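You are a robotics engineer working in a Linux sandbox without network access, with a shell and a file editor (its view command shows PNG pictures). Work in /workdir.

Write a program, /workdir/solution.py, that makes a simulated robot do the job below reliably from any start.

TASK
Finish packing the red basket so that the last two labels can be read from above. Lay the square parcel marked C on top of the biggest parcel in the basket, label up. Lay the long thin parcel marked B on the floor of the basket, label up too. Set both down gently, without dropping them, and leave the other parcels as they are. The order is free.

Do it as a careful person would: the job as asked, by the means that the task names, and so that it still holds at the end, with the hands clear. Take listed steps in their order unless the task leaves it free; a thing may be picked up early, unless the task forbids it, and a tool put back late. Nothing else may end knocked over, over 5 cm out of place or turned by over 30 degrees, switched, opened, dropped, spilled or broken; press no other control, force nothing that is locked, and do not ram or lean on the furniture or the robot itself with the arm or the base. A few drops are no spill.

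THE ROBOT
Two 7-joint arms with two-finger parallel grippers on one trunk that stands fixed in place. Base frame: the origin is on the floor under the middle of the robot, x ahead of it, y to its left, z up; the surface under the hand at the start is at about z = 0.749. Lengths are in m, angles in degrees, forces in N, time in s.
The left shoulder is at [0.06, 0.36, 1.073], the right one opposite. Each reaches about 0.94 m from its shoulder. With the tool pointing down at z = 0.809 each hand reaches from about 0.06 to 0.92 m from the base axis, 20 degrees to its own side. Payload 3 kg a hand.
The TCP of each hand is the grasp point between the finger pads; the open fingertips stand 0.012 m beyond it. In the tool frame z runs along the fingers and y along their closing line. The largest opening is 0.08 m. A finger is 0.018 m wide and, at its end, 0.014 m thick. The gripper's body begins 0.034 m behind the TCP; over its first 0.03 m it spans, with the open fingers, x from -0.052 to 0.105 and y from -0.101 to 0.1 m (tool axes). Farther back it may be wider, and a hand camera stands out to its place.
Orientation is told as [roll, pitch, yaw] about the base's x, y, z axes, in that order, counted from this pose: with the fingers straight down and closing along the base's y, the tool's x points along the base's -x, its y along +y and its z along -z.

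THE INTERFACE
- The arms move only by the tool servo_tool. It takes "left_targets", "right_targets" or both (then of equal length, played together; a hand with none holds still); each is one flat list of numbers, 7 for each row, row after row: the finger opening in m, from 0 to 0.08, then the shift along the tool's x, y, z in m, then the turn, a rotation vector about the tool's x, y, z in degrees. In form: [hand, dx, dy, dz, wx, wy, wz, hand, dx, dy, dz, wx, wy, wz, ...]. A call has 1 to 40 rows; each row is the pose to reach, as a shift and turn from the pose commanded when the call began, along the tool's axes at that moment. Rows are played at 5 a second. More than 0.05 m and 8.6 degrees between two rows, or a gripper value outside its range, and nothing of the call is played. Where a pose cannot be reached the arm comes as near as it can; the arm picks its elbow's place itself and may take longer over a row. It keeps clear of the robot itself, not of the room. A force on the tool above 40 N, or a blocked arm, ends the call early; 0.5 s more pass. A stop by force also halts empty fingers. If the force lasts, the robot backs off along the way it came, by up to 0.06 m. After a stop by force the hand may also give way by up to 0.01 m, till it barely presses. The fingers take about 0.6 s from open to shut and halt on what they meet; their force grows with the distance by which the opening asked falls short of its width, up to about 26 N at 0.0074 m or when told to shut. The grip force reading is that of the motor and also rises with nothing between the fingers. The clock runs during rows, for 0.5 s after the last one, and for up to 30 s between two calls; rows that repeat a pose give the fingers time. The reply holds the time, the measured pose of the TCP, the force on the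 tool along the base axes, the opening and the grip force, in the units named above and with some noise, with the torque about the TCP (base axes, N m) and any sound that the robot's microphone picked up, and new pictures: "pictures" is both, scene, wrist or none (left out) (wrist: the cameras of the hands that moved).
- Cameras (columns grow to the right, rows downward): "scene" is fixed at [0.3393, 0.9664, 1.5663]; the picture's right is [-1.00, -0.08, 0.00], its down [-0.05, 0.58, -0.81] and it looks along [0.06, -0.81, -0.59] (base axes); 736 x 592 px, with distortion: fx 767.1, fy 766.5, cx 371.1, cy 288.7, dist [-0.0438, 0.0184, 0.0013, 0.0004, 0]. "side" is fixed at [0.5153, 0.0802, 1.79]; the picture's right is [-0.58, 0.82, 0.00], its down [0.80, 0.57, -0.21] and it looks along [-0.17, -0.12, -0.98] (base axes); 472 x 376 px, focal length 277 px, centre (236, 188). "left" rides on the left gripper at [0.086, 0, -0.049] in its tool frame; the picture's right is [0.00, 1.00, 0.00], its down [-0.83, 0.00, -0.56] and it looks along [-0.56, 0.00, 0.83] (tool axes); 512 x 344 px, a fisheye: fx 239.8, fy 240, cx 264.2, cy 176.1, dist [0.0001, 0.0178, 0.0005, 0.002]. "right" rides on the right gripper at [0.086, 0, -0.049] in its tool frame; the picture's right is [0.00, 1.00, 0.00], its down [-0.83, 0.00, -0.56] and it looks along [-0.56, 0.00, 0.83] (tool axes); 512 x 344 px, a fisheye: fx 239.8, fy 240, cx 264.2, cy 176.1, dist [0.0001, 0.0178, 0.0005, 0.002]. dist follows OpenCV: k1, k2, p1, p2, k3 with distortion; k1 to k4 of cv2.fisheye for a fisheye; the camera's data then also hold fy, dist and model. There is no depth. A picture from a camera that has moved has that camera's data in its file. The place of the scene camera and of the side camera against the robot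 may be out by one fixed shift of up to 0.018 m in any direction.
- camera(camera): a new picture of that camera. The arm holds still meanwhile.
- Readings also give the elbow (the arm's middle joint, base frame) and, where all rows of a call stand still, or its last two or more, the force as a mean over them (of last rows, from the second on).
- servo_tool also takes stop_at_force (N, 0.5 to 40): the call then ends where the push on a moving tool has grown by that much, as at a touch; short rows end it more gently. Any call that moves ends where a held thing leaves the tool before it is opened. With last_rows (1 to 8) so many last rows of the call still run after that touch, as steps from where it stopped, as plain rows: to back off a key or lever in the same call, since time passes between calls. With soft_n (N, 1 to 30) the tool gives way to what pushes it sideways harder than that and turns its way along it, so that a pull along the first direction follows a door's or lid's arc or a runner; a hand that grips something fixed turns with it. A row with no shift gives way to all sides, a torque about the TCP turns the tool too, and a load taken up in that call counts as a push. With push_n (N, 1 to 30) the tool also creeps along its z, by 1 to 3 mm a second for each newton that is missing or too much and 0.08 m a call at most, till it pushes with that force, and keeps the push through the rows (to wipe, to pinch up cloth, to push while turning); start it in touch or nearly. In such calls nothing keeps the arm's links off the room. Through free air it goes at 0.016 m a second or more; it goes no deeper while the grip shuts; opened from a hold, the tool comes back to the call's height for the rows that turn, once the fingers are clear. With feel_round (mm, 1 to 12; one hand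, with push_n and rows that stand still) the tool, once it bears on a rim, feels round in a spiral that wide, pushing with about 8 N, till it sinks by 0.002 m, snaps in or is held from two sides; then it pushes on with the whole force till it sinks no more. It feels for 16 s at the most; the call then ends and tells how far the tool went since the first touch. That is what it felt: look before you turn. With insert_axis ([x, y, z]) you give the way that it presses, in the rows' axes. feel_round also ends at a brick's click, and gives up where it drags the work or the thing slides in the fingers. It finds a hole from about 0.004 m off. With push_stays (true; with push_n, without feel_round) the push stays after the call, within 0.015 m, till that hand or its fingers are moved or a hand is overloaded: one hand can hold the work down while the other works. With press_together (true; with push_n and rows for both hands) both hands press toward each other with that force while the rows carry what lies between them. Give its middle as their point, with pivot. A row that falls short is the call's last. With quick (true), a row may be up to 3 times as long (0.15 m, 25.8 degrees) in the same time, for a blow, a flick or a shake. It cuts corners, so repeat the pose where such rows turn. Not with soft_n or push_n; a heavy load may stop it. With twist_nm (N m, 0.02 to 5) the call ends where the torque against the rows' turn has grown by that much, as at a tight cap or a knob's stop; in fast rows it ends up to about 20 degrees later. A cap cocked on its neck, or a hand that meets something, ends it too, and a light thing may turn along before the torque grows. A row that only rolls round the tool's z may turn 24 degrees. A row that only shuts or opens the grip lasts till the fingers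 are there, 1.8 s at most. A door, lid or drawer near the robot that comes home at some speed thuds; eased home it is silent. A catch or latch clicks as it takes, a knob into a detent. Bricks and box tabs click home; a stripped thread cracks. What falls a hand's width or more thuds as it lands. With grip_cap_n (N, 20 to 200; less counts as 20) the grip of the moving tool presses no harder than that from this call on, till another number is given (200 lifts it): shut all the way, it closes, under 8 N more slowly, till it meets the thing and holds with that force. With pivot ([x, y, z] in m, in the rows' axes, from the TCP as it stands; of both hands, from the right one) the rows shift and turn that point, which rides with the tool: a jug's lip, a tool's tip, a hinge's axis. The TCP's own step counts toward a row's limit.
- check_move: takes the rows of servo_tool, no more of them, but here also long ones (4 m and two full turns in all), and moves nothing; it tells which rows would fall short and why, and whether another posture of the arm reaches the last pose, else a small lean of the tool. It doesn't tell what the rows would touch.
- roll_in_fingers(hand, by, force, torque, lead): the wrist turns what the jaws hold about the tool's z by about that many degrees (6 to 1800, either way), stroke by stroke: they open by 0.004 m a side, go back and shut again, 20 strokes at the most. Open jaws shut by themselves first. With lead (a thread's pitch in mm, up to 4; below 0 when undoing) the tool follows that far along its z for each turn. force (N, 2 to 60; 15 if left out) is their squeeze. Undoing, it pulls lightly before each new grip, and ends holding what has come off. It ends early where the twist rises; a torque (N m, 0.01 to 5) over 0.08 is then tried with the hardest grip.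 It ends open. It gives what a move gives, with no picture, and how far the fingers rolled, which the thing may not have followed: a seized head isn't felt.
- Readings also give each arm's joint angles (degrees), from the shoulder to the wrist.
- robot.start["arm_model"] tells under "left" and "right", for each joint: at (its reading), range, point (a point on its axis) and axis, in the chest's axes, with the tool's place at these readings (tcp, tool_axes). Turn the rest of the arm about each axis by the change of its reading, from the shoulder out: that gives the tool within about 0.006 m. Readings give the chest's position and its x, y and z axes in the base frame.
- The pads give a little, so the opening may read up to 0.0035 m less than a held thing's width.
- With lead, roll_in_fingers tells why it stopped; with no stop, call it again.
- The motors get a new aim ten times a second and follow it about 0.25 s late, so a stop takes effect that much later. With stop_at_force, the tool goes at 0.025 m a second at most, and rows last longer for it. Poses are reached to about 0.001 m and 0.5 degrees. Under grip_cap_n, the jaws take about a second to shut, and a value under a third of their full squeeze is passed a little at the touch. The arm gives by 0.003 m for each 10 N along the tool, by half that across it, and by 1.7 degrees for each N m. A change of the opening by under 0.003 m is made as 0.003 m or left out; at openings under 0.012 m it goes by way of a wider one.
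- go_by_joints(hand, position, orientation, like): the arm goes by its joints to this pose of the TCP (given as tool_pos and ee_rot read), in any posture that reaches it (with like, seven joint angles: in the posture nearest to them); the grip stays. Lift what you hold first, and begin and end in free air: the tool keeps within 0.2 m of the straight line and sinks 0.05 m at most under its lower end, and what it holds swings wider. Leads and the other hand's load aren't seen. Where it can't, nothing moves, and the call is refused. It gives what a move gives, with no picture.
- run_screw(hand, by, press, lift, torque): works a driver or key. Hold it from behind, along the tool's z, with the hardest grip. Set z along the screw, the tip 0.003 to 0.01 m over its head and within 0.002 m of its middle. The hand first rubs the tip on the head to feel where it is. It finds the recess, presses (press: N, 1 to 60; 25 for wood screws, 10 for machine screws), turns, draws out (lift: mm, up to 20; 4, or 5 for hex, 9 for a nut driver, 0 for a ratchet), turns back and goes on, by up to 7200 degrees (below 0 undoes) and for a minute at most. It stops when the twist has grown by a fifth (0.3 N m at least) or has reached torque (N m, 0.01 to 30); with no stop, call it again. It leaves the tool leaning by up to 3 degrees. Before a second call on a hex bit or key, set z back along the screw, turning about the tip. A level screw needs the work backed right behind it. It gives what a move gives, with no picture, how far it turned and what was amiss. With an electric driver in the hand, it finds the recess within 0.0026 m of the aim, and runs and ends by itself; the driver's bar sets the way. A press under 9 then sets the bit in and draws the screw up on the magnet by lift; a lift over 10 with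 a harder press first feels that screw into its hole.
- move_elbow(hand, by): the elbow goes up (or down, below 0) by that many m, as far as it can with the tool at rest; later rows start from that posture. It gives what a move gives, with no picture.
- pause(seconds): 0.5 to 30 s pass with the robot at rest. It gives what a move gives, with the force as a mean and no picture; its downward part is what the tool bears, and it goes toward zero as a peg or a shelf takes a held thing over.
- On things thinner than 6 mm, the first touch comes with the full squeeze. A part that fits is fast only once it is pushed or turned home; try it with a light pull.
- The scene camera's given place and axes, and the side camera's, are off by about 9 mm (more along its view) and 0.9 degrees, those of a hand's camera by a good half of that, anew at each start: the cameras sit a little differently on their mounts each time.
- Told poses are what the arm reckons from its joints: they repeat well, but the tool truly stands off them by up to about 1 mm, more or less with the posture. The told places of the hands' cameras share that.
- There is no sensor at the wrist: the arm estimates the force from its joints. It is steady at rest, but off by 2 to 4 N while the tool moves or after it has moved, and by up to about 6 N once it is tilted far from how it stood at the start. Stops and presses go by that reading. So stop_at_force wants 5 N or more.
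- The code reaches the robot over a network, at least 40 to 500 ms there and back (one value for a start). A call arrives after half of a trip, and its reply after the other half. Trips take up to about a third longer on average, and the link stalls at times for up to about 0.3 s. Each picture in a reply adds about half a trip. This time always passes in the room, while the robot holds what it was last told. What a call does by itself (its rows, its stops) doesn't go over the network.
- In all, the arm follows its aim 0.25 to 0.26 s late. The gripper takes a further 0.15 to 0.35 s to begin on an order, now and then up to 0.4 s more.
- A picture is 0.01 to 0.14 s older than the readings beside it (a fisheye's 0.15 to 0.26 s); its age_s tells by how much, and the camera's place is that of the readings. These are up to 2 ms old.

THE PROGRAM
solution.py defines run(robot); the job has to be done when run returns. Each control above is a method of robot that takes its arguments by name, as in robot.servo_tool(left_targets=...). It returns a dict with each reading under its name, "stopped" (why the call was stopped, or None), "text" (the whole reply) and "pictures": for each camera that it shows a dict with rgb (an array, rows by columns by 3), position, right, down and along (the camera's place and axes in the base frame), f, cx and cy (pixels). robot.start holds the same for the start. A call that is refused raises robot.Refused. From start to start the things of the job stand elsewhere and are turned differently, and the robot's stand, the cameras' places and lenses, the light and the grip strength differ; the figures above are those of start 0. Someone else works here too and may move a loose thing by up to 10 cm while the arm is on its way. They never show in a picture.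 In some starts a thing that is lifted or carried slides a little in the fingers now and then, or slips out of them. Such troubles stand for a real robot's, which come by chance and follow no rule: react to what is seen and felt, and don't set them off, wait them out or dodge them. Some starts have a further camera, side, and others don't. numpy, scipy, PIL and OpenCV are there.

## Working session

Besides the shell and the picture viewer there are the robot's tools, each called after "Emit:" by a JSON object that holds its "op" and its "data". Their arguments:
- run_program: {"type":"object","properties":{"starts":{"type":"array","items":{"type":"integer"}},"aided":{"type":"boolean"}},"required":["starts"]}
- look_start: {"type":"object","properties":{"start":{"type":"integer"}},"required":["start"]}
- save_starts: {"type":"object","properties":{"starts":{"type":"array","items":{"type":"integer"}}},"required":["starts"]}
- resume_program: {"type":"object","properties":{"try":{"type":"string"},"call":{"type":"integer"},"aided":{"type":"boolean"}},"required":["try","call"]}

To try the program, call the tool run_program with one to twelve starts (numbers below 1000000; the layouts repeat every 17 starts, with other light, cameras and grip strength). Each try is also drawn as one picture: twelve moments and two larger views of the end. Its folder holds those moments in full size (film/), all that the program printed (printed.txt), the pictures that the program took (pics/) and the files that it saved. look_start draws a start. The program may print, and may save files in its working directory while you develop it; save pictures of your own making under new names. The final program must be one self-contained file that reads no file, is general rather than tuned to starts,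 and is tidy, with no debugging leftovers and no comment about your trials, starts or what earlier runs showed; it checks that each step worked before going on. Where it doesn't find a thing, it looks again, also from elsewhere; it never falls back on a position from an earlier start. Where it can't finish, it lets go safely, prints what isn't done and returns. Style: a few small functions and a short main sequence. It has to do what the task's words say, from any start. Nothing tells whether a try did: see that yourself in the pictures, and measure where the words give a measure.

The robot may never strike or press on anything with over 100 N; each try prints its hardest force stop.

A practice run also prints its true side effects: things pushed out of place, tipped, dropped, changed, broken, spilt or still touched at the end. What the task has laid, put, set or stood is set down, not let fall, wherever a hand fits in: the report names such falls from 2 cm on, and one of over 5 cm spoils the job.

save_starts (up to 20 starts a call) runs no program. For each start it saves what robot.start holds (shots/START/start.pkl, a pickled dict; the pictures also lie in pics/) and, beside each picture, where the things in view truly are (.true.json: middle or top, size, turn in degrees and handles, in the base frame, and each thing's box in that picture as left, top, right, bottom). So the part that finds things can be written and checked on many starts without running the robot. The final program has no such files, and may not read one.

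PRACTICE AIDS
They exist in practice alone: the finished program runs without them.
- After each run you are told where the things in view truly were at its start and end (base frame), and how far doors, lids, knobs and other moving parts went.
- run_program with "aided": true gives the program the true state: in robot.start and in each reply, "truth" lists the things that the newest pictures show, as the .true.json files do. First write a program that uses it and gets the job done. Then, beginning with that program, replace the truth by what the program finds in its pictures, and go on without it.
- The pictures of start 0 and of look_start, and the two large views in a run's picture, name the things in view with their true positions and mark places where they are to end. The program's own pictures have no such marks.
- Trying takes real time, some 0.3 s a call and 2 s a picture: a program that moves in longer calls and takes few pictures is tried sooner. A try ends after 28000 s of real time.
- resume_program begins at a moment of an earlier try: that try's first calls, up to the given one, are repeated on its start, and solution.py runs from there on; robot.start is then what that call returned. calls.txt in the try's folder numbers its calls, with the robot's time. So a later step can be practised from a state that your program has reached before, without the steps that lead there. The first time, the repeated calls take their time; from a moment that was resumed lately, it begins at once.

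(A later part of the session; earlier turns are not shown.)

```bash
cd /workdir && ls -la . dev runs && cat dev/aided.py
```

```text
.:
total 48
drwxr-xr-x  7 agent agent  4096 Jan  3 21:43 .
drwxr-xr-x 22 root  root   4096 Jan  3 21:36 ..
drwxr-xr-x  2 agent agent  4096 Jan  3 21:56 dev
-rw-r--r--  1 agent agent   557 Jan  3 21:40 lst.py
drwxr-xr-x  2 agent agent  4096 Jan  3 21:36 pics
drwxr-xr-x 20 agent agent  4096 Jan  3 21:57 runs
drwxr-xr-x 19 agent agent  4096 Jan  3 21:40 shots
-rw-r--r--  1 agent agent 14788 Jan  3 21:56 solution.py
drwxr-xr-x  3 agent agent  4096 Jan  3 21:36 start0

dev:
total 72
drwxr-xr-x 2 agent agent  4096 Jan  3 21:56 .
drwxr-xr-x 7 agent agent  4096 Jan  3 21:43 ..
-rw-r--r-- 1 agent agent 14788 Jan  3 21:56 aided.py
-rw-r--r-- 1 agent agent  2890 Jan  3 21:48 ba.py
-rw-r--r-- 1 agent agent  2193 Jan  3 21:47 base.py
-rw-r--r-- 1 agent agent  1798 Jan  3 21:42 e1.py
-rw-r--r-- 1 agent agent  1364 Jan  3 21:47 e2.py
-rw-r--r-- 1 agent agent  1309 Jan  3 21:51 e3.py
-rw-r--r-- 1 agent agent   996 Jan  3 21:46 geo.py
-rw-r--r-- 1 agent agent   497 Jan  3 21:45 mont.py
-rw-r--r-- 1 agent agent   805 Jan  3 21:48 mounts.pkl
-rw-r--r-- 1 agent agent  2209 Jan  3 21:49 place.py
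-rw-r--r-- 1 agent agent  1075 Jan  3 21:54 t1.py
-rw-r--r-- 1 agent agent  4445 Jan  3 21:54 vis.py

runs:
total 80
drwxr-xr-x 20 agent agent 4096 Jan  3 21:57 .
drwxr-xr-x  7 agent agent 4096 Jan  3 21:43 ..
drwxr-xr-x  4 agent agent 4096 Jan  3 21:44 002_start0
drwxr-xr-x  4 agent agent 4096 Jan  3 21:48 003_start0
drwxr-xr-x  4 agent agent 4096 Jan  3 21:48 003_start13
drwxr-xr-x  4 agent agent 4096 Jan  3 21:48 003_start5
drwxr-xr-x  4 agent agent 4096 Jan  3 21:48 003_start6
drwxr-xr-x  4 agent agent 4096 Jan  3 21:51 004_start17
drwxr-xr-x  4 agent agent 4096 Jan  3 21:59 005_start102
drwxr-xr-x  4 agent agent 4096 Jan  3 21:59 005_start103
drwxr-xr-x  4 agent agent 4096 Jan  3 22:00 005_start104
drwxr-xr-x  4 agent agent 4096 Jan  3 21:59 005_start105
drwxr-xr-x  4 agent agent 4096 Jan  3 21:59 005_start106
drwxr-xr-x  4 agent agent 4096 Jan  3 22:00 005_start107
drwxr-xr-x  4 agent agent 4096 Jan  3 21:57 005_start108
drwxr-xr-x  4 agent agent 4096 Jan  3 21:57 005_start109
drwxr-xr-x  4 agent agent 4096 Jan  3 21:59 005_start110
drwxr-xr-x  4 agent agent 4096 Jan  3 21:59 005_start111
drwxr-xr-x  4 agent agent 4096 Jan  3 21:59 005_start112
drwxr-xr-x  4 agent agent 4096 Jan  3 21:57 005_start113
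import itertools, pickle, time
from collections import namedtuple
import numpy as np
from scipy.spatial.transform import Rotation

Box = namedtuple("Box", "pose size")
Grasp = namedtuple("Grasp", "along height lean opening")
Parcel = namedtuple("Parcel", "name size holds spare")
STICK = Parcel("thin stick parcel", (0.183, 0.029, 0.024), (0.035, 0.02, 0.055, 0.075, 0, -0.04, -0.075), 0.02)
SQUARE = Parcel("square parcel", (0.077, 0.073, 0.032), (0, 0.018, -0.018), 0.007)
LEANS = (0, 10, 20, -10, 30, 40)
BIG = (0.190, 0.126, 0.064)
FLOOR, RIM_TOP = 0.004, 0.12
DOWN = np.diag([-1.0, 1.0, -1.0])
CAMERA = np.array([0.086, 0, -0.049])

def tool_axes(yaw, lean):
    return Rotation.from_euler("ZY", [yaw, lean], degrees=True).as_matrix() @ DOWN

def turned(points, yaw):
    c, s = np.cos(np.radians(yaw)), np.sin(np.radians(yaw))
    x, y, z = np.moveaxis(np.asarray(points, float), -1, 0)
    return np.stack(np.broadcast_arrays(c * x - s * y, s * x + c * y, z), -1)

def placed(points, pose):
    return turned(points, pose[..., 3]) + pose[..., :3]

def local(points, pose):
    return turned(points - pose[:3], -pose[3])

def wires(x, y, z, step=0.012):
    ticks = [np.linspace(a, b, int(abs(b - a) / step) + 2) for a, b in (x, y, z)]
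    points = np.array(list(itertools.product(*ticks)))
    return points[((points == points[0]) | (points == points[-1])).sum(1) >= 2]

def hand_points(grasp, opening):
    palm = wires((-1, 1), (-0.102, 0.102), (-0.11, -0.034), 1)
    palm = wires((-0.019, 0.019), (-0.102, 0.102), (-0.11, -0.034))
    palm[:, 0] *= np.interp(palm[:, 2], (-0.1, -0.034), (1.5, 1))
    tip, root = opening / 2 + 0.015, opening / 2 + 0.026
    points = np.vstack([palm, wires((-0.052, -0.028), (-0.021, 0.021), (-0.09, -0.046), 0.03),
        wires((0.075, 0.112), (-0.014, 0.014), (-0.078, -0.04), 0.03),
        wires((-0.044, 0.044), (-0.044, 0.09), (-0.16, -0.11), 0.03),
        wires((-0.01, 0.01), (-tip, tip), (-0.01, 0.012), 0.1), wires((-0.01, 0.01), (-root, root), (-0.034, -0.025), 0.1)])
    return points @ tool_axes(0, grasp.lean).T + [grasp.along, 0, grasp.height]

def parcel_points(size):
    return wires((-size[0] / 2, size[0] / 2), (-size[1] / 2, size[1] / 2), (0, size[2]))

def box_gap(points, box):
    over = local(points, box.pose)
    over[..., :2] = abs(over[..., :2])
    over -= np.multiply(box.size, (0.5, 0.5, 1))
    return np.linalg.norm(np.maximum(over, 0), axis=-1) + np.minimum(over.max(-1), 0)

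def room(points, basket, boxes, inside):
    gaps = [box_gap(points, box) for box in boxes]
    wall = box_gap(points, Box(basket, (0.396, 0.314, RIM_TOP)))
    if inside:
        x, y, z = np.moveaxis(local(points, basket), -1, 0)
        wall = np.maximum(wall, np.minimum(0.163 - abs(x), 0.123 - abs(y)) + 0.175 * np.minimum(z, RIM_TOP))
    return np.min([wall, *gaps], axis=(0, -1))

LOG = []; K = {}
def note(r, tag):
    for t in r.get('truth') or []:
        if 'centre' in t:
            old = K.get(t['name'])
            if old and (np.linalg.norm(np.subtract(old['centre'], t['centre'])) > 0.0015 or old['tilt']!=t['tilt']): print('   moved', tag, t['name'], t['centre'], t['yaw'], t['tilt'], t['foot_top_z'])
            K[t['name']] = t
        elif t['name'] == 'red basket': K['floor'] = t
def true_pose(name):
    t = K[name]
    if name == 'floor': return np.array([*t['top'][:2], t['top'][2] - FLOOR, t['yaw']])
    return np.array([*t['centre'][:2], t['foot_top_z'][0], t['yaw']])

class Trouble(Exception): pass

class Arm:
    def __init__(self, robot, side):
        self.robot, self.side, self.reply = robot, side, robot.start
        self.sign = 1 if side == "left" else -1
        self.shoulder = np.add(robot.start["chest position"], robot.start["arm_model"][side]["point"][0])
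        self.pose = np.r_[self.reading("tool_pos"), self.reading("ee_rot")[2], 0]
        self.opening = 0.08

    def reading(self, name):
        return np.array(self.reply[f"{self.side}_{name}"])

    def rows(self, poses):
        axes = Rotation.from_euler("xyz", self.reading("ee_rot"), degrees=True).as_matrix() @ DOWN
        rows = [[self.opening, *((pose[:3] - self.reading("tool_pos")) @ axes),
                 *Rotation.from_matrix(axes.T @ tool_axes(*pose[3:])).as_rotvec(degrees=True)] for pose in poses]
        return {f"{self.side}_targets": np.ravel(rows).tolist()}

    def path(self, start, goal, step, turn=7):
        ends = np.array([start, goal], float)
        arm = ends[:, 0] - self.shoulder[0] + 1j * (ends[:, 1] - self.shoulder[1])
        length = np.hypot(abs(arm).max() * abs(np.log(arm[1] / arm[0])), goal[2] - start[2])
        count = int(max(length / step, np.linalg.norm(ends[1, 3:] - ends[0, 3:]) / turn)) + 2
        poses, arc = np.linspace(*ends, count), np.exp(np.linspace(*np.log(arm), count))
        poses[:, :2] = np.c_[arc.real, arc.imag] + self.shoulder[:2]
        return poses[1:]

    def move(self, goal, step=0.04, **options):
        poses = self.path(self.pose, goal, step)
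        for part in np.array_split(poses, len(poses) // 39 + 1):
            self.reply = self.robot.servo_tool(**self.rows([*part, part[-1]]), **options)
            note(self.reply, 'move')
            axes = Rotation.from_euler("xyz", self.reading("ee_rot"), degrees=True)
            roll, lean, yaw = self.reading("ee_rot")
            near = part[np.linalg.norm(part[:, :3] - self.reading("tool_pos"), axis=1).argmin()] if self.reply["stopped"] or 'out of reach' in self.reply['text'] else part[-1]
            self.pose = np.r_[self.reading("tool_pos"), near[3] + (yaw - near[3] + 180) % 360 - 180, lean]
            extra = [l for l in self.reply['text'].split('\n') if not l.startswith(('left', 'right_', 'right joints', 'chest', 'time', 'stops so')) or 'hand' in l]
            if extra: print('  ', self.side, self.reply['time_s'], self.pose.round(4), extra, self.reading('wrist_force'), self.reading('grip_width'), self.reading('joint angles'))
            if self.reply["stopped"] or np.linalg.norm(self.pose[:3] - part[-1, :3]) > 0.005:
                return False
        return True

    def go(self, goal, step=0.04, **options):
        if not self.move(goal, step, **options):
            raise Trouble(f"{self.side} did not get to {np.round(goal,3)}")

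    def travel(self, goal, height, step=0.04):
        if self.pose[2] < height - 0.005: self.go(np.r_[self.pose[:2], height, self.pose[3:]], step)
        self.go(np.r_[goal[:2], max(height, goal[2]), goal[3:]], step)

    def grip(self, opening):
        self.opening = opening
        self.reply = self.robot.servo_tool(**{f"{self.side}_targets": [opening, 0, 0, 0, 0, 0, 0] * 2})
        note(self.reply, 'grip')
        print('   grip', self.reply['time_s'], opening, self.reading('grip_width'), self.reading('finger_force'), self.reading('tool_pos'), self.reading('wrist_force'))

    def look(self, tag):
        r = self.robot.camera(camera=self.side); note(r, tag)
        LOG.append(dict(tag=tag, side=self.side, picture=r['pictures'][self.side], K=dict(K), pose=self.pose.copy(), rot=self.reading('ee_rot'), opening=float(self.reading('grip_width'))))

    def reach(self, tcp, yaw, lean):
        """Margin in m to the arm's limits"""
        wrist = tcp + turned([0.207 * np.sin(np.radians(lean)), 0, 0], yaw) - self.shoulder
        radius = np.hypot(wrist[..., 0], wrist[..., 1])
        twist = self.sign * (yaw - np.degrees(np.arctan2(wrist[..., 1], wrist[..., 0]))) + 45
        return np.min([radius - 0.29, 0.795 - radius, (160 - abs(twist)) * 0.002], 0)

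    def park(self):
        self.travel(np.array([0.36, self.sign * 0.45, 1.14, 0, 5]), 0.95)

def tool_pose(pose, grasp, above=0):
    return np.r_[placed([grasp.along, 0, grasp.height + above], pose), pose[3], grasp.lean]

def eye_pose(eye, yaw, lean):
    return np.r_[eye - tool_axes(yaw, lean) @ CAMERA, yaw, lean]

def best_spot(score, middle, extent):
    step = np.array([*np.divide(extent, 7), 0, 10])
    ticks = itertools.product(range(-7, 8), range(-7, 8), [0], range(-18, 18))
    poses = middle + np.array(list(ticks)) * step
    around = np.array(list(itertools.product((-1, 0, 1), (-1, 0, 1), [0], (-1, 0, 1))))
    for _ in range(6):
        scores = np.concatenate([score(part) for part in np.array_split(poses, 20)])
        best, step = poses[np.argsort(-scores)[:25]], step / 2
        poses = np.unique((best[:, None] + around * step).reshape(-1, 4).round(5), axis=0)
    return best[0]

def margin(arm, points, grasp, poses, basket, boxes, inside):
    tcp = placed([grasp.along, 0, 0], poses)
    return np.minimum(room(placed(points, poses[..., None, :]), basket, boxes, inside), arm.reach(tcp, poses[..., 3], grasp.lean))

def goal_for(arm, parcel, grasp, basket, contents):
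    points = np.vstack([hand_points(grasp, parcel.size[1] + 0.007), parcel_points(parcel.size)])
    if parcel is STICK:
        middle, extent, boxes, pull = np.r_[basket[:2], basket[2] + FLOOR], (0.07, 0.1), contents, 0
    else:
        middle, extent, boxes, pull = contents[0].pose[:3] + [0, 0, BIG[2]], (0.015, 0.03), [], 0.3
    fit = lambda poses: margin(arm, points, grasp, poses, basket, boxes, True)
    spot = best_spot(lambda poses: np.minimum(fit(poses), 0.02) - pull * np.linalg.norm(poses[:, :3] - middle, axis=1) - pull*0.005*np.sin(np.radians(2*(poses[:,3]-basket[3])))**2-abs(poses[:,3])*1e-6, np.r_[middle, -75 * arm.sign], extent)
    return spot, fit(spot)

def stage_for(arm, parcel, grasp, pose, basket, boxes):
    points = np.vstack([hand_points(grasp, 0.08), parcel_points(parcel.size)])
    fit = lambda poses: margin(arm, points, grasp, poses, basket, boxes, False)
    spot = best_spot(lambda poses: np.minimum(fit(poses), 0.06) - 0.1 * np.linalg.norm((poses - pose) * [1, 1, 0, 0.001], axis=1), np.r_[0.52, 0.3 * arm.sign, basket[2], -45 * arm.sign], (0.1, 0.2))
    return spot, fit(spot)

def plan(arms, parcel, pose, basket, contents, others):
    options = []
    for arm, turn, (i, along), lean in itertools.product(arms, (-360, -180, 0, 180, 360), enumerate(parcel.holds), LEANS):
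        grasp = Grasp(along, 0.018, lean, parcel.size[1] + parcel.spare)
        start = pose + [0, 0, 0, turn]
        fit = margin(arm, hand_points(grasp, grasp.opening), grasp, start, basket, others, False)
        if fit > 0.003:
            options.append((i + abs(lean) / 12 - 400 * min(fit, 0.015) + 20 * max(0, -arm.sign * pose[1]) + abs(start[3] - (110 if parcel is STICK else 30) * -arm.sign) / 200, arm, start, grasp, fit))
    options.sort(key=lambda o: o[0])
    if not options: raise Trouble('no grasp')
    for _, arm, start, grasp, f in options[:5]:
        spot, fit = goal_for(arm, parcel, grasp, basket, contents)
        print('   option', arm.side, start.round(3), grasp, round(f, 4), spot.round(3), round(fit, 4))
        if fit > 0.007: return arm, start, grasp, spot, True
    _, arm, start, grasp, f = options[0]
    return arm, start, grasp, stage_for(arm, parcel, grasp, start, basket, others)[0], False

def contents_now():
    return [Box(true_pose(n), K[n]['size']) for n in ('big parcel', 'tiny parcel', 'short roll parcel') if n in K]

def pack(arms, parcel, other):
    for attempt in range(4):
        basket = true_pose('floor'); pose = true_pose(parcel.name); high = basket[2] + 0.19
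        print(parcel.name, 'attempt', attempt, pose, K[parcel.name]['tilt'])
        if K[parcel.name]['tilt'] > 10 or abs(pose[2] - basket[2]) > 0.003: return
        t0 = time.time()
        arm, start, grasp, spot, final = plan(arms, parcel, pose, basket, contents_now(), [Box(true_pose(other.name), other.size)])
        print('   plan', round(time.time() - t0, 1), spot.round(3), final)
        try:
            view = tool_pose(start, grasp._replace(along=grasp.along), 0.17)
            arm.travel(view, high); arm.grip(grasp.opening); arm.look('hover ' + parcel.name)
            arm.go(tool_pose(start, grasp, 0.06)); arm.look('close ' + parcel.name)
            if np.linalg.norm(true_pose(parcel.name)[:2] - pose[:2]) > 0.002: raise Trouble('it moved')
            arm.go(tool_pose(start, grasp, 0.03), 0.01)
            arm.go(tool_pose(start, grasp), 0.002, stop_at_force=7)
            arm.grip(0); arm.look('held ' + parcel.name)
            gap = room(placed(np.vstack([parcel_points(parcel.size)]), start), basket, [], False)
            if gap < 0.012:
                away = local(start[:3], basket); away = away - np.clip(away, [-0.19, -0.15, -1], [0.19, 0.15, 1]); away = turned(away / np.linalg.norm(away), basket[3])
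                arm.go(arm.pose + np.r_[away[:2] * (0.015 - gap), 0.01, 0, 0], 0.006)
            arm.go(np.r_[arm.pose[:2], high if final else basket[2] + 0.04, arm.pose[3:]], 0.02); arm.look('lifted ' + parcel.name)
            arm.travel(tool_pose(spot, grasp), arm.pose[2], 0.03); arm.look('over ' + parcel.name)
            print('   over', arm.pose.round(4), arm.reading('joint angles'))
            arm.go(tool_pose(spot, grasp, 0.012), 0.004, stop_at_force=7); arm.look('low ' + parcel.name)
            arm.move(tool_pose(spot, grasp, -0.004), 0.0005, stop_at_force=5)
            arm.grip(parcel.size[1] + 0.007)
            arm.go(arm.pose + [0, 0, 0.03, 0, 0], 0.006); arm.look('left ' + parcel.name)
            arm.go(np.r_[arm.pose[:2], high, arm.pose[3:]], 0.02); arm.look('done ' + parcel.name)
            if final:
                arm.go(np.r_[arm.pose[:2], high+0.06, arm.pose[3:]], 0.02) if parcel is STICK else 0; arm.look('done2 ' + parcel.name)
                arm.park(); return
        except Trouble as e:
            print('TROUBLE', e); arm.look('trouble')
            arm.grip(min(0.08,parcel.size[1] + 0.01))
            arm.move(np.r_[arm.pose[:2], high + 0.05, arm.pose[3:]], 0.02); arm.look('trouble2'); arm.park(); arm.look('parked'); note(arm.robot.camera(camera='scene'),'scene')

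def run(robot):
    note(robot.start, 'start')
    arms = [Arm(robot, s) for s in ('left', 'right')]
    try:
        for arm in arms:
            LOG.append(dict(tag='start', side=arm.side, picture=robot.start['pictures'][arm.side], K=dict(K), pose=arm.pose.copy(), opening=0.08))
            arm.park(); arm.look('park')
        for arm in arms:
            arm.go(np.array([0.40, 0.12 * arm.sign, 1.08, -20 * arm.sign, 10])); arm.look('survey')
            basket = true_pose('floor')
            arm.move(eye_pose(basket[:3] + [-0.10, 0.08*arm.sign, 0.38], -40 * arm.sign, 0)); arm.look('basket1')
            arm.move(eye_pose(basket[:3] + [0.02, 0, 0.37], -150 * arm.sign, 22)); arm.look('basket2')
            arm.park()
        pack(arms, STICK, SQUARE)
        pack(arms, SQUARE, STICK)
    except Trouble as e:
        print('FAILED', e)
    for arm in arms: arm.look('end')
    pickle.dump(LOG, open('log.pkl', 'wb'))
    print('.'*1500)
```

```bash
cd /workdir && cat dev/vis.py dev/ba.py dev/geo.py dev/t1.py
```

```text
from collections import namedtuple
import cv2
import numpy as np
from scipy import ndimage, optimize
from scipy.spatial.transform import Rotation

def patch(shape, length, width, corner):
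    """A rounded rectangle in the middle of an array, all in mm."""
    x, y = (abs(np.arange(n) - (n - 1) / 2) for n in shape)
    over = np.hypot(np.maximum(x[:, None] - length / 2 + corner, 0), np.maximum(y - width / 2 + corner, 0))
    return np.clip(corner - over + 0.5, 0, 1).astype(np.float32)

def glyph(shape, letter, height, width):
    ink = np.zeros((300, 300), np.uint8)
    cv2.putText(ink, letter, (40, 250), cv2.FONT_HERSHEY_SIMPLEX, 9, 1, 22)
    x, y, w, h = cv2.boundingRect(ink)
    ink = cv2.resize(np.float32(ink[y:y + h, x:x + w]), (width, height), interpolation=cv2.INTER_AREA)
    return np.pad(ink, [((n - m) // 2,) * 2 for n, m in zip(shape, ink.shape)])

def face(letter, body, label, tone, around):
    shape = (body[0] + 16, body[1] + 16)
    return around + (tone - around) * patch(shape, *body) + (1 - tone) * patch(shape, *label, 1) - 0.8*glyph(shape, letter, 28, 18)

Look = namedtuple("Look", "face height layer")
STICK = Look(face("B", (178, 28, 5), (39, 28), 0.15, 0.55), 0.0235, "light")
SQUARE = Look(face("C", (74, 70, 10), (68, 40), 0.0, 0.55), 0.032, "light")
RIM = Look(np.maximum(patch((440, 360), 390, 310, 35), patch((440, 360), 408, 112, 1)), 0.107, "red")

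def spin(yaw):
    c, s = np.cos(np.radians(yaw)), np.sin(np.radians(yaw))
    return np.array([[c, -s, 0], [s, c, 0], [0, 0, 1]])

class View:
    def __init__(self, picture, mount):
        self.picture = picture
        axes = np.array([picture["right"], picture["down"], picture["along"]]).T
        self.eye = picture["position"] + axes @ mount[:3]
        self.axes = axes @ Rotation.from_rotvec(mount[3:]).as_matrix()
        rgb = cv2.GaussianBlur(picture["rgb"].astype(np.float32), (0, 0), 0.7) + 8
        rows, columns = np.indices(rgb.shape[:2])
        rgb[np.hypot(columns - picture["cx"], rows - picture["cy"]) > 1.09 * picture["f"]] = np.nan
        r, g, b = cv2.split(np.log(rgb))
        self.layers = {"red": r - g, "light": LA * r +(1-LA) * b, "warm": r-b}

    def pixels(self, points):
        p = self.picture
        x, y, z = np.moveaxis((points - self.eye) @ self.axes, -1, 0)
        r = np.hypot(x, y) + 1e-9
        angle = np.arctan2(r, z)
        scale = angle / r * np.polyval([*p["dist"][::-1], 1], angle ** 2)
        return np.stack([p["f"] * x * scale + p["cx"], p["fy"] * y * scale + p["cy"]], -1)

    def sample(self, layer, points):
        return cv2.remap(self.layers[layer], self.pixels(points).astype(np.float32), None, cv2.INTER_LINEAR, borderValue=np.nan)
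LA=1.0
def grid(shape, cell, height):
    x, y = (np.indices(shape).T - (np.array(shape) - 1) / 2).T * cell
    return np.stack([x, y, np.full(shape, height)], -1)

def placed(points, pose):
    return points @ spin(pose[3]).T + pose[:3]

def shrunk(face, mm):
    return cv2.resize(face, None, fx=1 / mm, fy=1 / mm, interpolation=cv2.INTER_AREA)

def search(view, look, middle, reach, mm):
    face = cv2.GaussianBlur(shrunk(look.face, mm), (0, 0), 0.6)
    kernel = (face - face.mean()) / face.std() / face.size
    area = grid(np.add(face.shape, int(2000 * reach / mm)), mm / 1000, look.height)
    found = []
    for yaw in range(0, 360, 6):
        points = placed(area, np.r_[middle, yaw])
        top = view.sample(look.layer, points)
        top = np.nan_to_num(top - np.nanmean(top))
        spread = cv2.blur(top ** 2, face.shape[::-1]) - cv2.blur(top, face.shape[::-1]) ** 2
        _, score, _, (column, row) = cv2.minMaxLoc(cv2.filter2D(top, -1, kernel) / np.sqrt(spread + 0.005))
        found.append((score, *points[row, column, :2], middle[2], yaw))
    return np.array(max(found)[1:]), max(found)[0]

def refine(view, look, pose, mm, free):
    face = shrunk(look.face, mm)
    points = grid(face.shape, mm / 1000, look.height)
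    steps = np.diag([0.003, 0.003, 0.003, 2])[list(free)]
    def unlike(v):
        seen = view.sample(look.layer, placed(points, pose + v @ steps))
        known = np.isfinite(seen)
        return -np.corrcoef(seen[known], face[known])[0, 1] if known.mean() > 0.6 else 0
    best = optimize.minimize(unlike, np.zeros(len(free)), method="Nelder-Mead",
                             options={"initial_simplex": np.eye(len(free) + 1, len(free)), "xatol": 0.02})
    return pose + best.x @ steps, -best.fun
import sys; sys.path.insert(0,'dev')
from geo import *
from scipy.optimize import least_squares
def rays(p,uv):
    x=(uv[:,0]-p['cx'])/p['f']; y=(uv[:,1]-p['cy'])/p['fy']; r=np.hypot(x,y)+1e-9; k=p['dist']; t=r.copy()
    for _ in range(20):
        t2=t*t; t=r/(1+t2*(k[0]+t2*(k[1]+t2*(k[2]+t2*k[3]))))
    return np.c_[np.sin(t)*x/r,np.sin(t)*y/r,np.cos(t)]
def fix(p,m):
    R=np.array([p['right'],p['down'],p['along']]).T
    R2=R@Rot.from_rotvec(m[3:6]).as_matrix()
    return dict(p,position=p['position']+R@m[:3],right=R2[:,0],down=R2[:,1],along=R2[:,2])
def calib(pics,verbose=True):
    sift=cv2.SIFT_create(contrastThreshold=0.015,enable_precise_upscale=True)
    F=[]
    for p in pics:
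        g=cv2.cvtColor(p['rgb'],cv2.COLOR_RGB2GRAY); g=cv2.normalize(g,None,0,255,cv2.NORM_MINMAX)
        k,d=sift.detectAndCompute(g,None); uv=np.array([x.pt for x in k]); F.append((uv,rays(p,uv),d))
    M=[]
    for i in range(len(pics)):
        for j in range(i):
            mm=[a for a,b in cv2.BFMatcher().knnMatch(F[i][2],F[j][2],k=2) if a.distance<0.75*b.distance]
            a=np.array([m.queryIdx for m in mm]); b=np.array([m.trainIdx for m in mm])
            ok=np.linalg.norm(F[i][0][a]-F[j][0][b],axis=1)>3
            if np.linalg.norm(pics[i]['position']-pics[j]['position'])>0.02: M.append([i,j,F[i][1][a[ok]],F[j][1][b[ok]]])
    def res(m):
        P=[fix(p,m) for p in pics]; out=[];Z=[]
        for i,j,a,b in M:
            A=a@np.array([P[i][k] for k in('right','down','along')]); B=b@np.array([P[j][k] for k in('right','down','along')])
            t=P[j]['position']-P[i]['position']; n=np.cross(A,B); n2=(n*n).sum(1)
            da=(np.cross(t,B)*n).sum(1)/n2; db=(np.cross(t,A)*n).sum(1)/n2
            out.append(n@t/np.sqrt(n2)/np.hypot(da,db)*240); Z.append(P[i]['position'][2]+da*A[:,2])
        return np.concatenate(out),np.concatenate(Z)
    m=np.zeros(6)
    for th in (8,3,1.5,1.0):
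        r,z=res(m); ok=(abs(r)<th)&(z>0.72)&(z<0.89)
        s=least_squares(lambda m:res(m)[0][ok],m,loss='cauchy',f_scale=th/4,x_scale=0.01); m=s.x
    sd=np.sqrt(np.diag(np.linalg.inv(s.jac.T@s.jac)))*0.3
    if verbose: print(ok.sum(),np.std(s.fun).round(2),(m[:3]*1000).round(1),np.degrees(m[3:]).round(2),'sd',(sd[:3]*1000).round(2),np.degrees(sd[3:]).round(2))
    return m
def pads(pics):
    g=np.max([cv2.GaussianBlur(p['rgb'].max(2).astype(np.float32),(0,0),1) for p in pics],0)
    return g
if __name__=='__main__':
    out={};ims=[]
    for s in (0,5,6,13):
        L=pickle.load(open(f'runs/003_start{s}/log.pkl','rb'))
        for c in ('left','right'):
            pics=[r['pictures'][c] for t,cc,r in L if cc==c]
            print(s,c,end=' '); out[s,c]=calib(pics); ims.append(np.clip(pads(pics)[190:]*1.5,0,255))
    pickle.dump(out,open('dev/mounts.pkl','wb'))
    cv2.imwrite('/tmp/m2.png',np.vstack([np.hstack(ims[i:i+2]) for i in range(0,8,2)]))
import numpy as np, cv2, pickle, json, glob
from scipy.spatial.transform import Rotation as Rot
DOWN = np.diag([-1.0, 1.0, -1.0])
def project(pic, P):
    c = (np.asarray(P,float) - pic['position']) @ np.array([pic['right'], pic['down'], pic['along']]).T
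    x,y,z = c[...,0],c[...,1],c[...,2]
    k = pic.get('dist')
    if pic.get('model')=='fisheye':
        r = np.hypot(x,y)+1e-9; t=np.arctan2(r,z); t2=t*t
        s = t*(1+t2*(k[0]+t2*(k[1]+t2*(k[2]+t2*k[3]))))/r
        x,y=x*s,y*s
    else:
        x,y=x/z,y/z
        if k is not None:
            r2=x*x+y*y; g=1+r2*(k[0]+r2*(k[1]+r2*k[4]))
            x,y=x*g+2*k[2]*x*y+k[3]*(r2+2*x*x), y*g+k[2]*(r2+2*y*y)+2*k[3]*x*y
    return np.stack([pic['f']*x+pic['cx'], pic.get('fy',pic['f'])*y+pic['cy']],-1)
def load(s):
    th={}
    for f in glob.glob(f'shots/{s}/pics/*.true.json'):
        for t in json.load(open(f))['things']:
            if 'centre' in t: th[t['name']]=t
    return pickle.load(open(f'shots/{s}/start.pkl','rb')),th
import sys,pickle,time; sys.path.insert(0,'dev')
from vis import *
MM=pickle.load(open('dev/mounts.pkl','rb'))
def err(pose,t):
    e=spin(t['yaw']).T@(pose[:3]-[*t['centre'][:2],t['foot_top_z'][0]])*1000
    return '%6.1f %6.1f %5.1f %6.1f'%(*e,(pose[3]-t['yaw']+90)%180-90) if np.linalg.norm(e)<60 else ' '*26
for s in map(int,sys.argv[1:]):
    L=pickle.load(open(f'runs/003_start{s}/log.pkl','rb')); K=L[-1][2]
    if s==5: K['red basket']=dict(centre=[.66,-.004,0],yaw=-98,foot_top_z=[.742])
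    z=K['square parcel']['foot_top_z'][0]
    for tag,c,r in L[:-1]:
        if tag in('bk2','bk6','p22'): continue
        v=View(r['pictures'][c],MM[s,c]); line=f'{s} {c:5} {tag:6}'
        for E,n,mm,m2,free in ((RIM,'red basket',10,2,(0,1,2,3)),(STICK,'thin stick parcel',3,1,(0,1,3)),(SQUARE,'square parcel',3,1,(0,1,3))):
            t0=time.time()
            p,sc=search(v,E,np.array([*v.eye[:2],z if E is not RIM else .749]),.5,mm)
            p,q=refine(v,E,p,m2,free)
            line+=f' | {err(p,K[n])} {sc:.2f} {q:.2f}'
        print(line,'%.1f'%(time.time()-t0))
```

```bash
cd /workdir && python - <<'E'
import re
s=open('dev/aided.py').read()
s=s.replace("        if 'centre' in t:\n","        if 'centre' in t and 'tilt' in t:\n")
s=s.replace("    print('.'*1500)","")
open('dev/aided.py','w').write(s)
E
cp dev/aided.py solution.py; cat runs/005_start103/printed.txt | cut -c1-250 | head -40; cat dev/mont.py; ls runs/005_start103 runs/005_start103/pics | head -60
```

```text
thin stick parcel attempt 0 [  0.622  -0.231   0.751 -22.   ] 0
   option right [  0.622  -0.231   0.751 158.   ] Grasp(along=0.035, height=0.018, lean=0, opening=0.049) 0.0151 [6.72000e-01 3.70000e-02 7.55000e-01 1.69688e+02] 0.011
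   plan 1.4 [6.72000e-01 3.70000e-02 7.55000e-01 1.69688e+02] True
   grip 47.3 0.049 0.049 0.1 [ 0.5902 -0.2182  0.9399] [ 0.3 -0.9 -0.4]
   grip 56.0 0 0.0288 29.2 [ 0.5894 -0.2176  0.7687] [ 0.5 -2.1 -0.7]
   moved move thin stick parcel [0.621, -0.231, 0.936] -22.0 1 [0.923, 0.949]
   moved move thin stick parcel [0.672, 0.037, 0.935] -11.0 0 [0.923, 0.948]
   over [6.376e-01 4.400e-02 9.405e-01 1.698e+02 1.000e-01] [  58.    38.8  -29.3   87.    20.6   59.7 -146.1]
   moved move thin stick parcel [0.673, 0.036, 0.856] -11.0 0 [0.843, 0.868]
   moved move thin stick parcel [0.672, 0.037, 0.78] -11.0 0 [0.768, 0.792]
   moved move thin stick parcel [0.673, 0.037, 0.767] -11.0 0 [0.755, 0.779]
   right 78.2 [ 6.379e-01  4.330e-02  7.730e-01  1.696e+02 -2.000e-01] ["stopped in row 31 (right hand): the force on the tool changed by as much as was asked; the commanded pose now lies on the row's line, as far along as the tool got"] [ 0.1 -1.9  
   grip 79.6 0.036000000000000004 0.036 0.1 [0.638  0.0432 0.773 ] [ 0.2 -1.8  0.3]
square parcel attempt 0 [0.405 0.294 0.751 7.   ] 0
   option left [0.405 0.294 0.751 7.   ] Grasp(along=0, height=0.018, lean=0, opening=0.08) 0.0613 [0.75  0.156 0.819 0.625] 0.0289
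   plan 0.4 [0.75  0.156 0.819 0.625] True
   grip 95.0 0.08 0.08 0.1 [0.4046 0.2935 0.941 ] [1.9 2.8 2.5]
   grip 103.7 0 0.0732 29.4 [0.4052 0.2944 0.7699] [ 1.4 -0.3  2.4]
   moved move square parcel [0.404, 0.293, 0.938] 7.0 1 [0.922, 0.955]
   moved move square parcel [0.751, 0.156, 0.936] 1.0 0 [0.92, 0.952]
   over [0.7512 0.1566 0.9391 1.     0.1   ] [ -4.4  41.6  27.7  81.8 -20.4  61.7  28.1]
   moved move square parcel [0.75, 0.156, 0.847] 1.0 0 [0.83, 0.863]
   moved move square parcel [0.75, 0.156, 0.835] 1.0 0 [0.819, 0.852]
   left 122.0 [0.7502 0.156  0.8385 0.5    0.1   ] ["stopped in row 25 (left hand): the force on the tool changed by as much as was asked; the commanded pose now lies on the row's line, as far along as the tool got"] [1.  2.2 2.5] 0.0732 [ -2.3  49.6
   grip 123.4 0.08 0.08 0.0 [0.7502 0.1559 0.8384] [0.3 1.  1.3]
..........................................................................................................................................................................................................................................................
import pickle,sys,numpy as np,cv2
L=pickle.load(open(sys.argv[1],'rb'))
ims=[]
for tag,cam,r in L:
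    if cam in sys.argv[2].split(','):
        p=r['pictures'][cam]; im=p['rgb'][...,::-1].copy(); cv2.putText(im,tag,(5,20),0,0.6,(0,255,255),1); ims.append(im); print(tag,cam,p['position'],p['along'],p['right'],p['age_s'])
n=int(sys.argv[3]) if len(sys.argv)>3 else 3
while len(ims)%n: ims.append(0*ims[0])
cv2.imwrite('/tmp/m.png',np.vstack([np.hstack(ims[i:i+n]) for i in range(0,len(ims),n)]))
runs/005_start103:
calls.txt
film
film.png
log.pkl
pics
printed.txt
solution.py

runs/005_start103/pics:
000_left.json
000_left.png
000_right.json
000_right.png
000_scene.json
000_scene.png
000_side.json
000_side.png
002_left.json
002_left.png
005_right.json
005_right.png
007_left.json
007_left.png
010_left.json
010_left.png
012_left.json
012_left.png
016_right.json
016_right.png
019_right.json
019_right.png
021_right.json
021_right.png
027_right.json
027_right.png
029_right.json
029_right.png
035_right.json
035_right.png
037_right.json
037_right.png
040_right.json
040_right.png
044_right.json
044_right.png
049_right.json
049_right.png
052_right.json
052_right.png
054_right.json
054_right.png
059_left.json
059_left.png
062_left.json
062_left.png
067_left.json
067_left.png
069_left.json
069_left.png
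```

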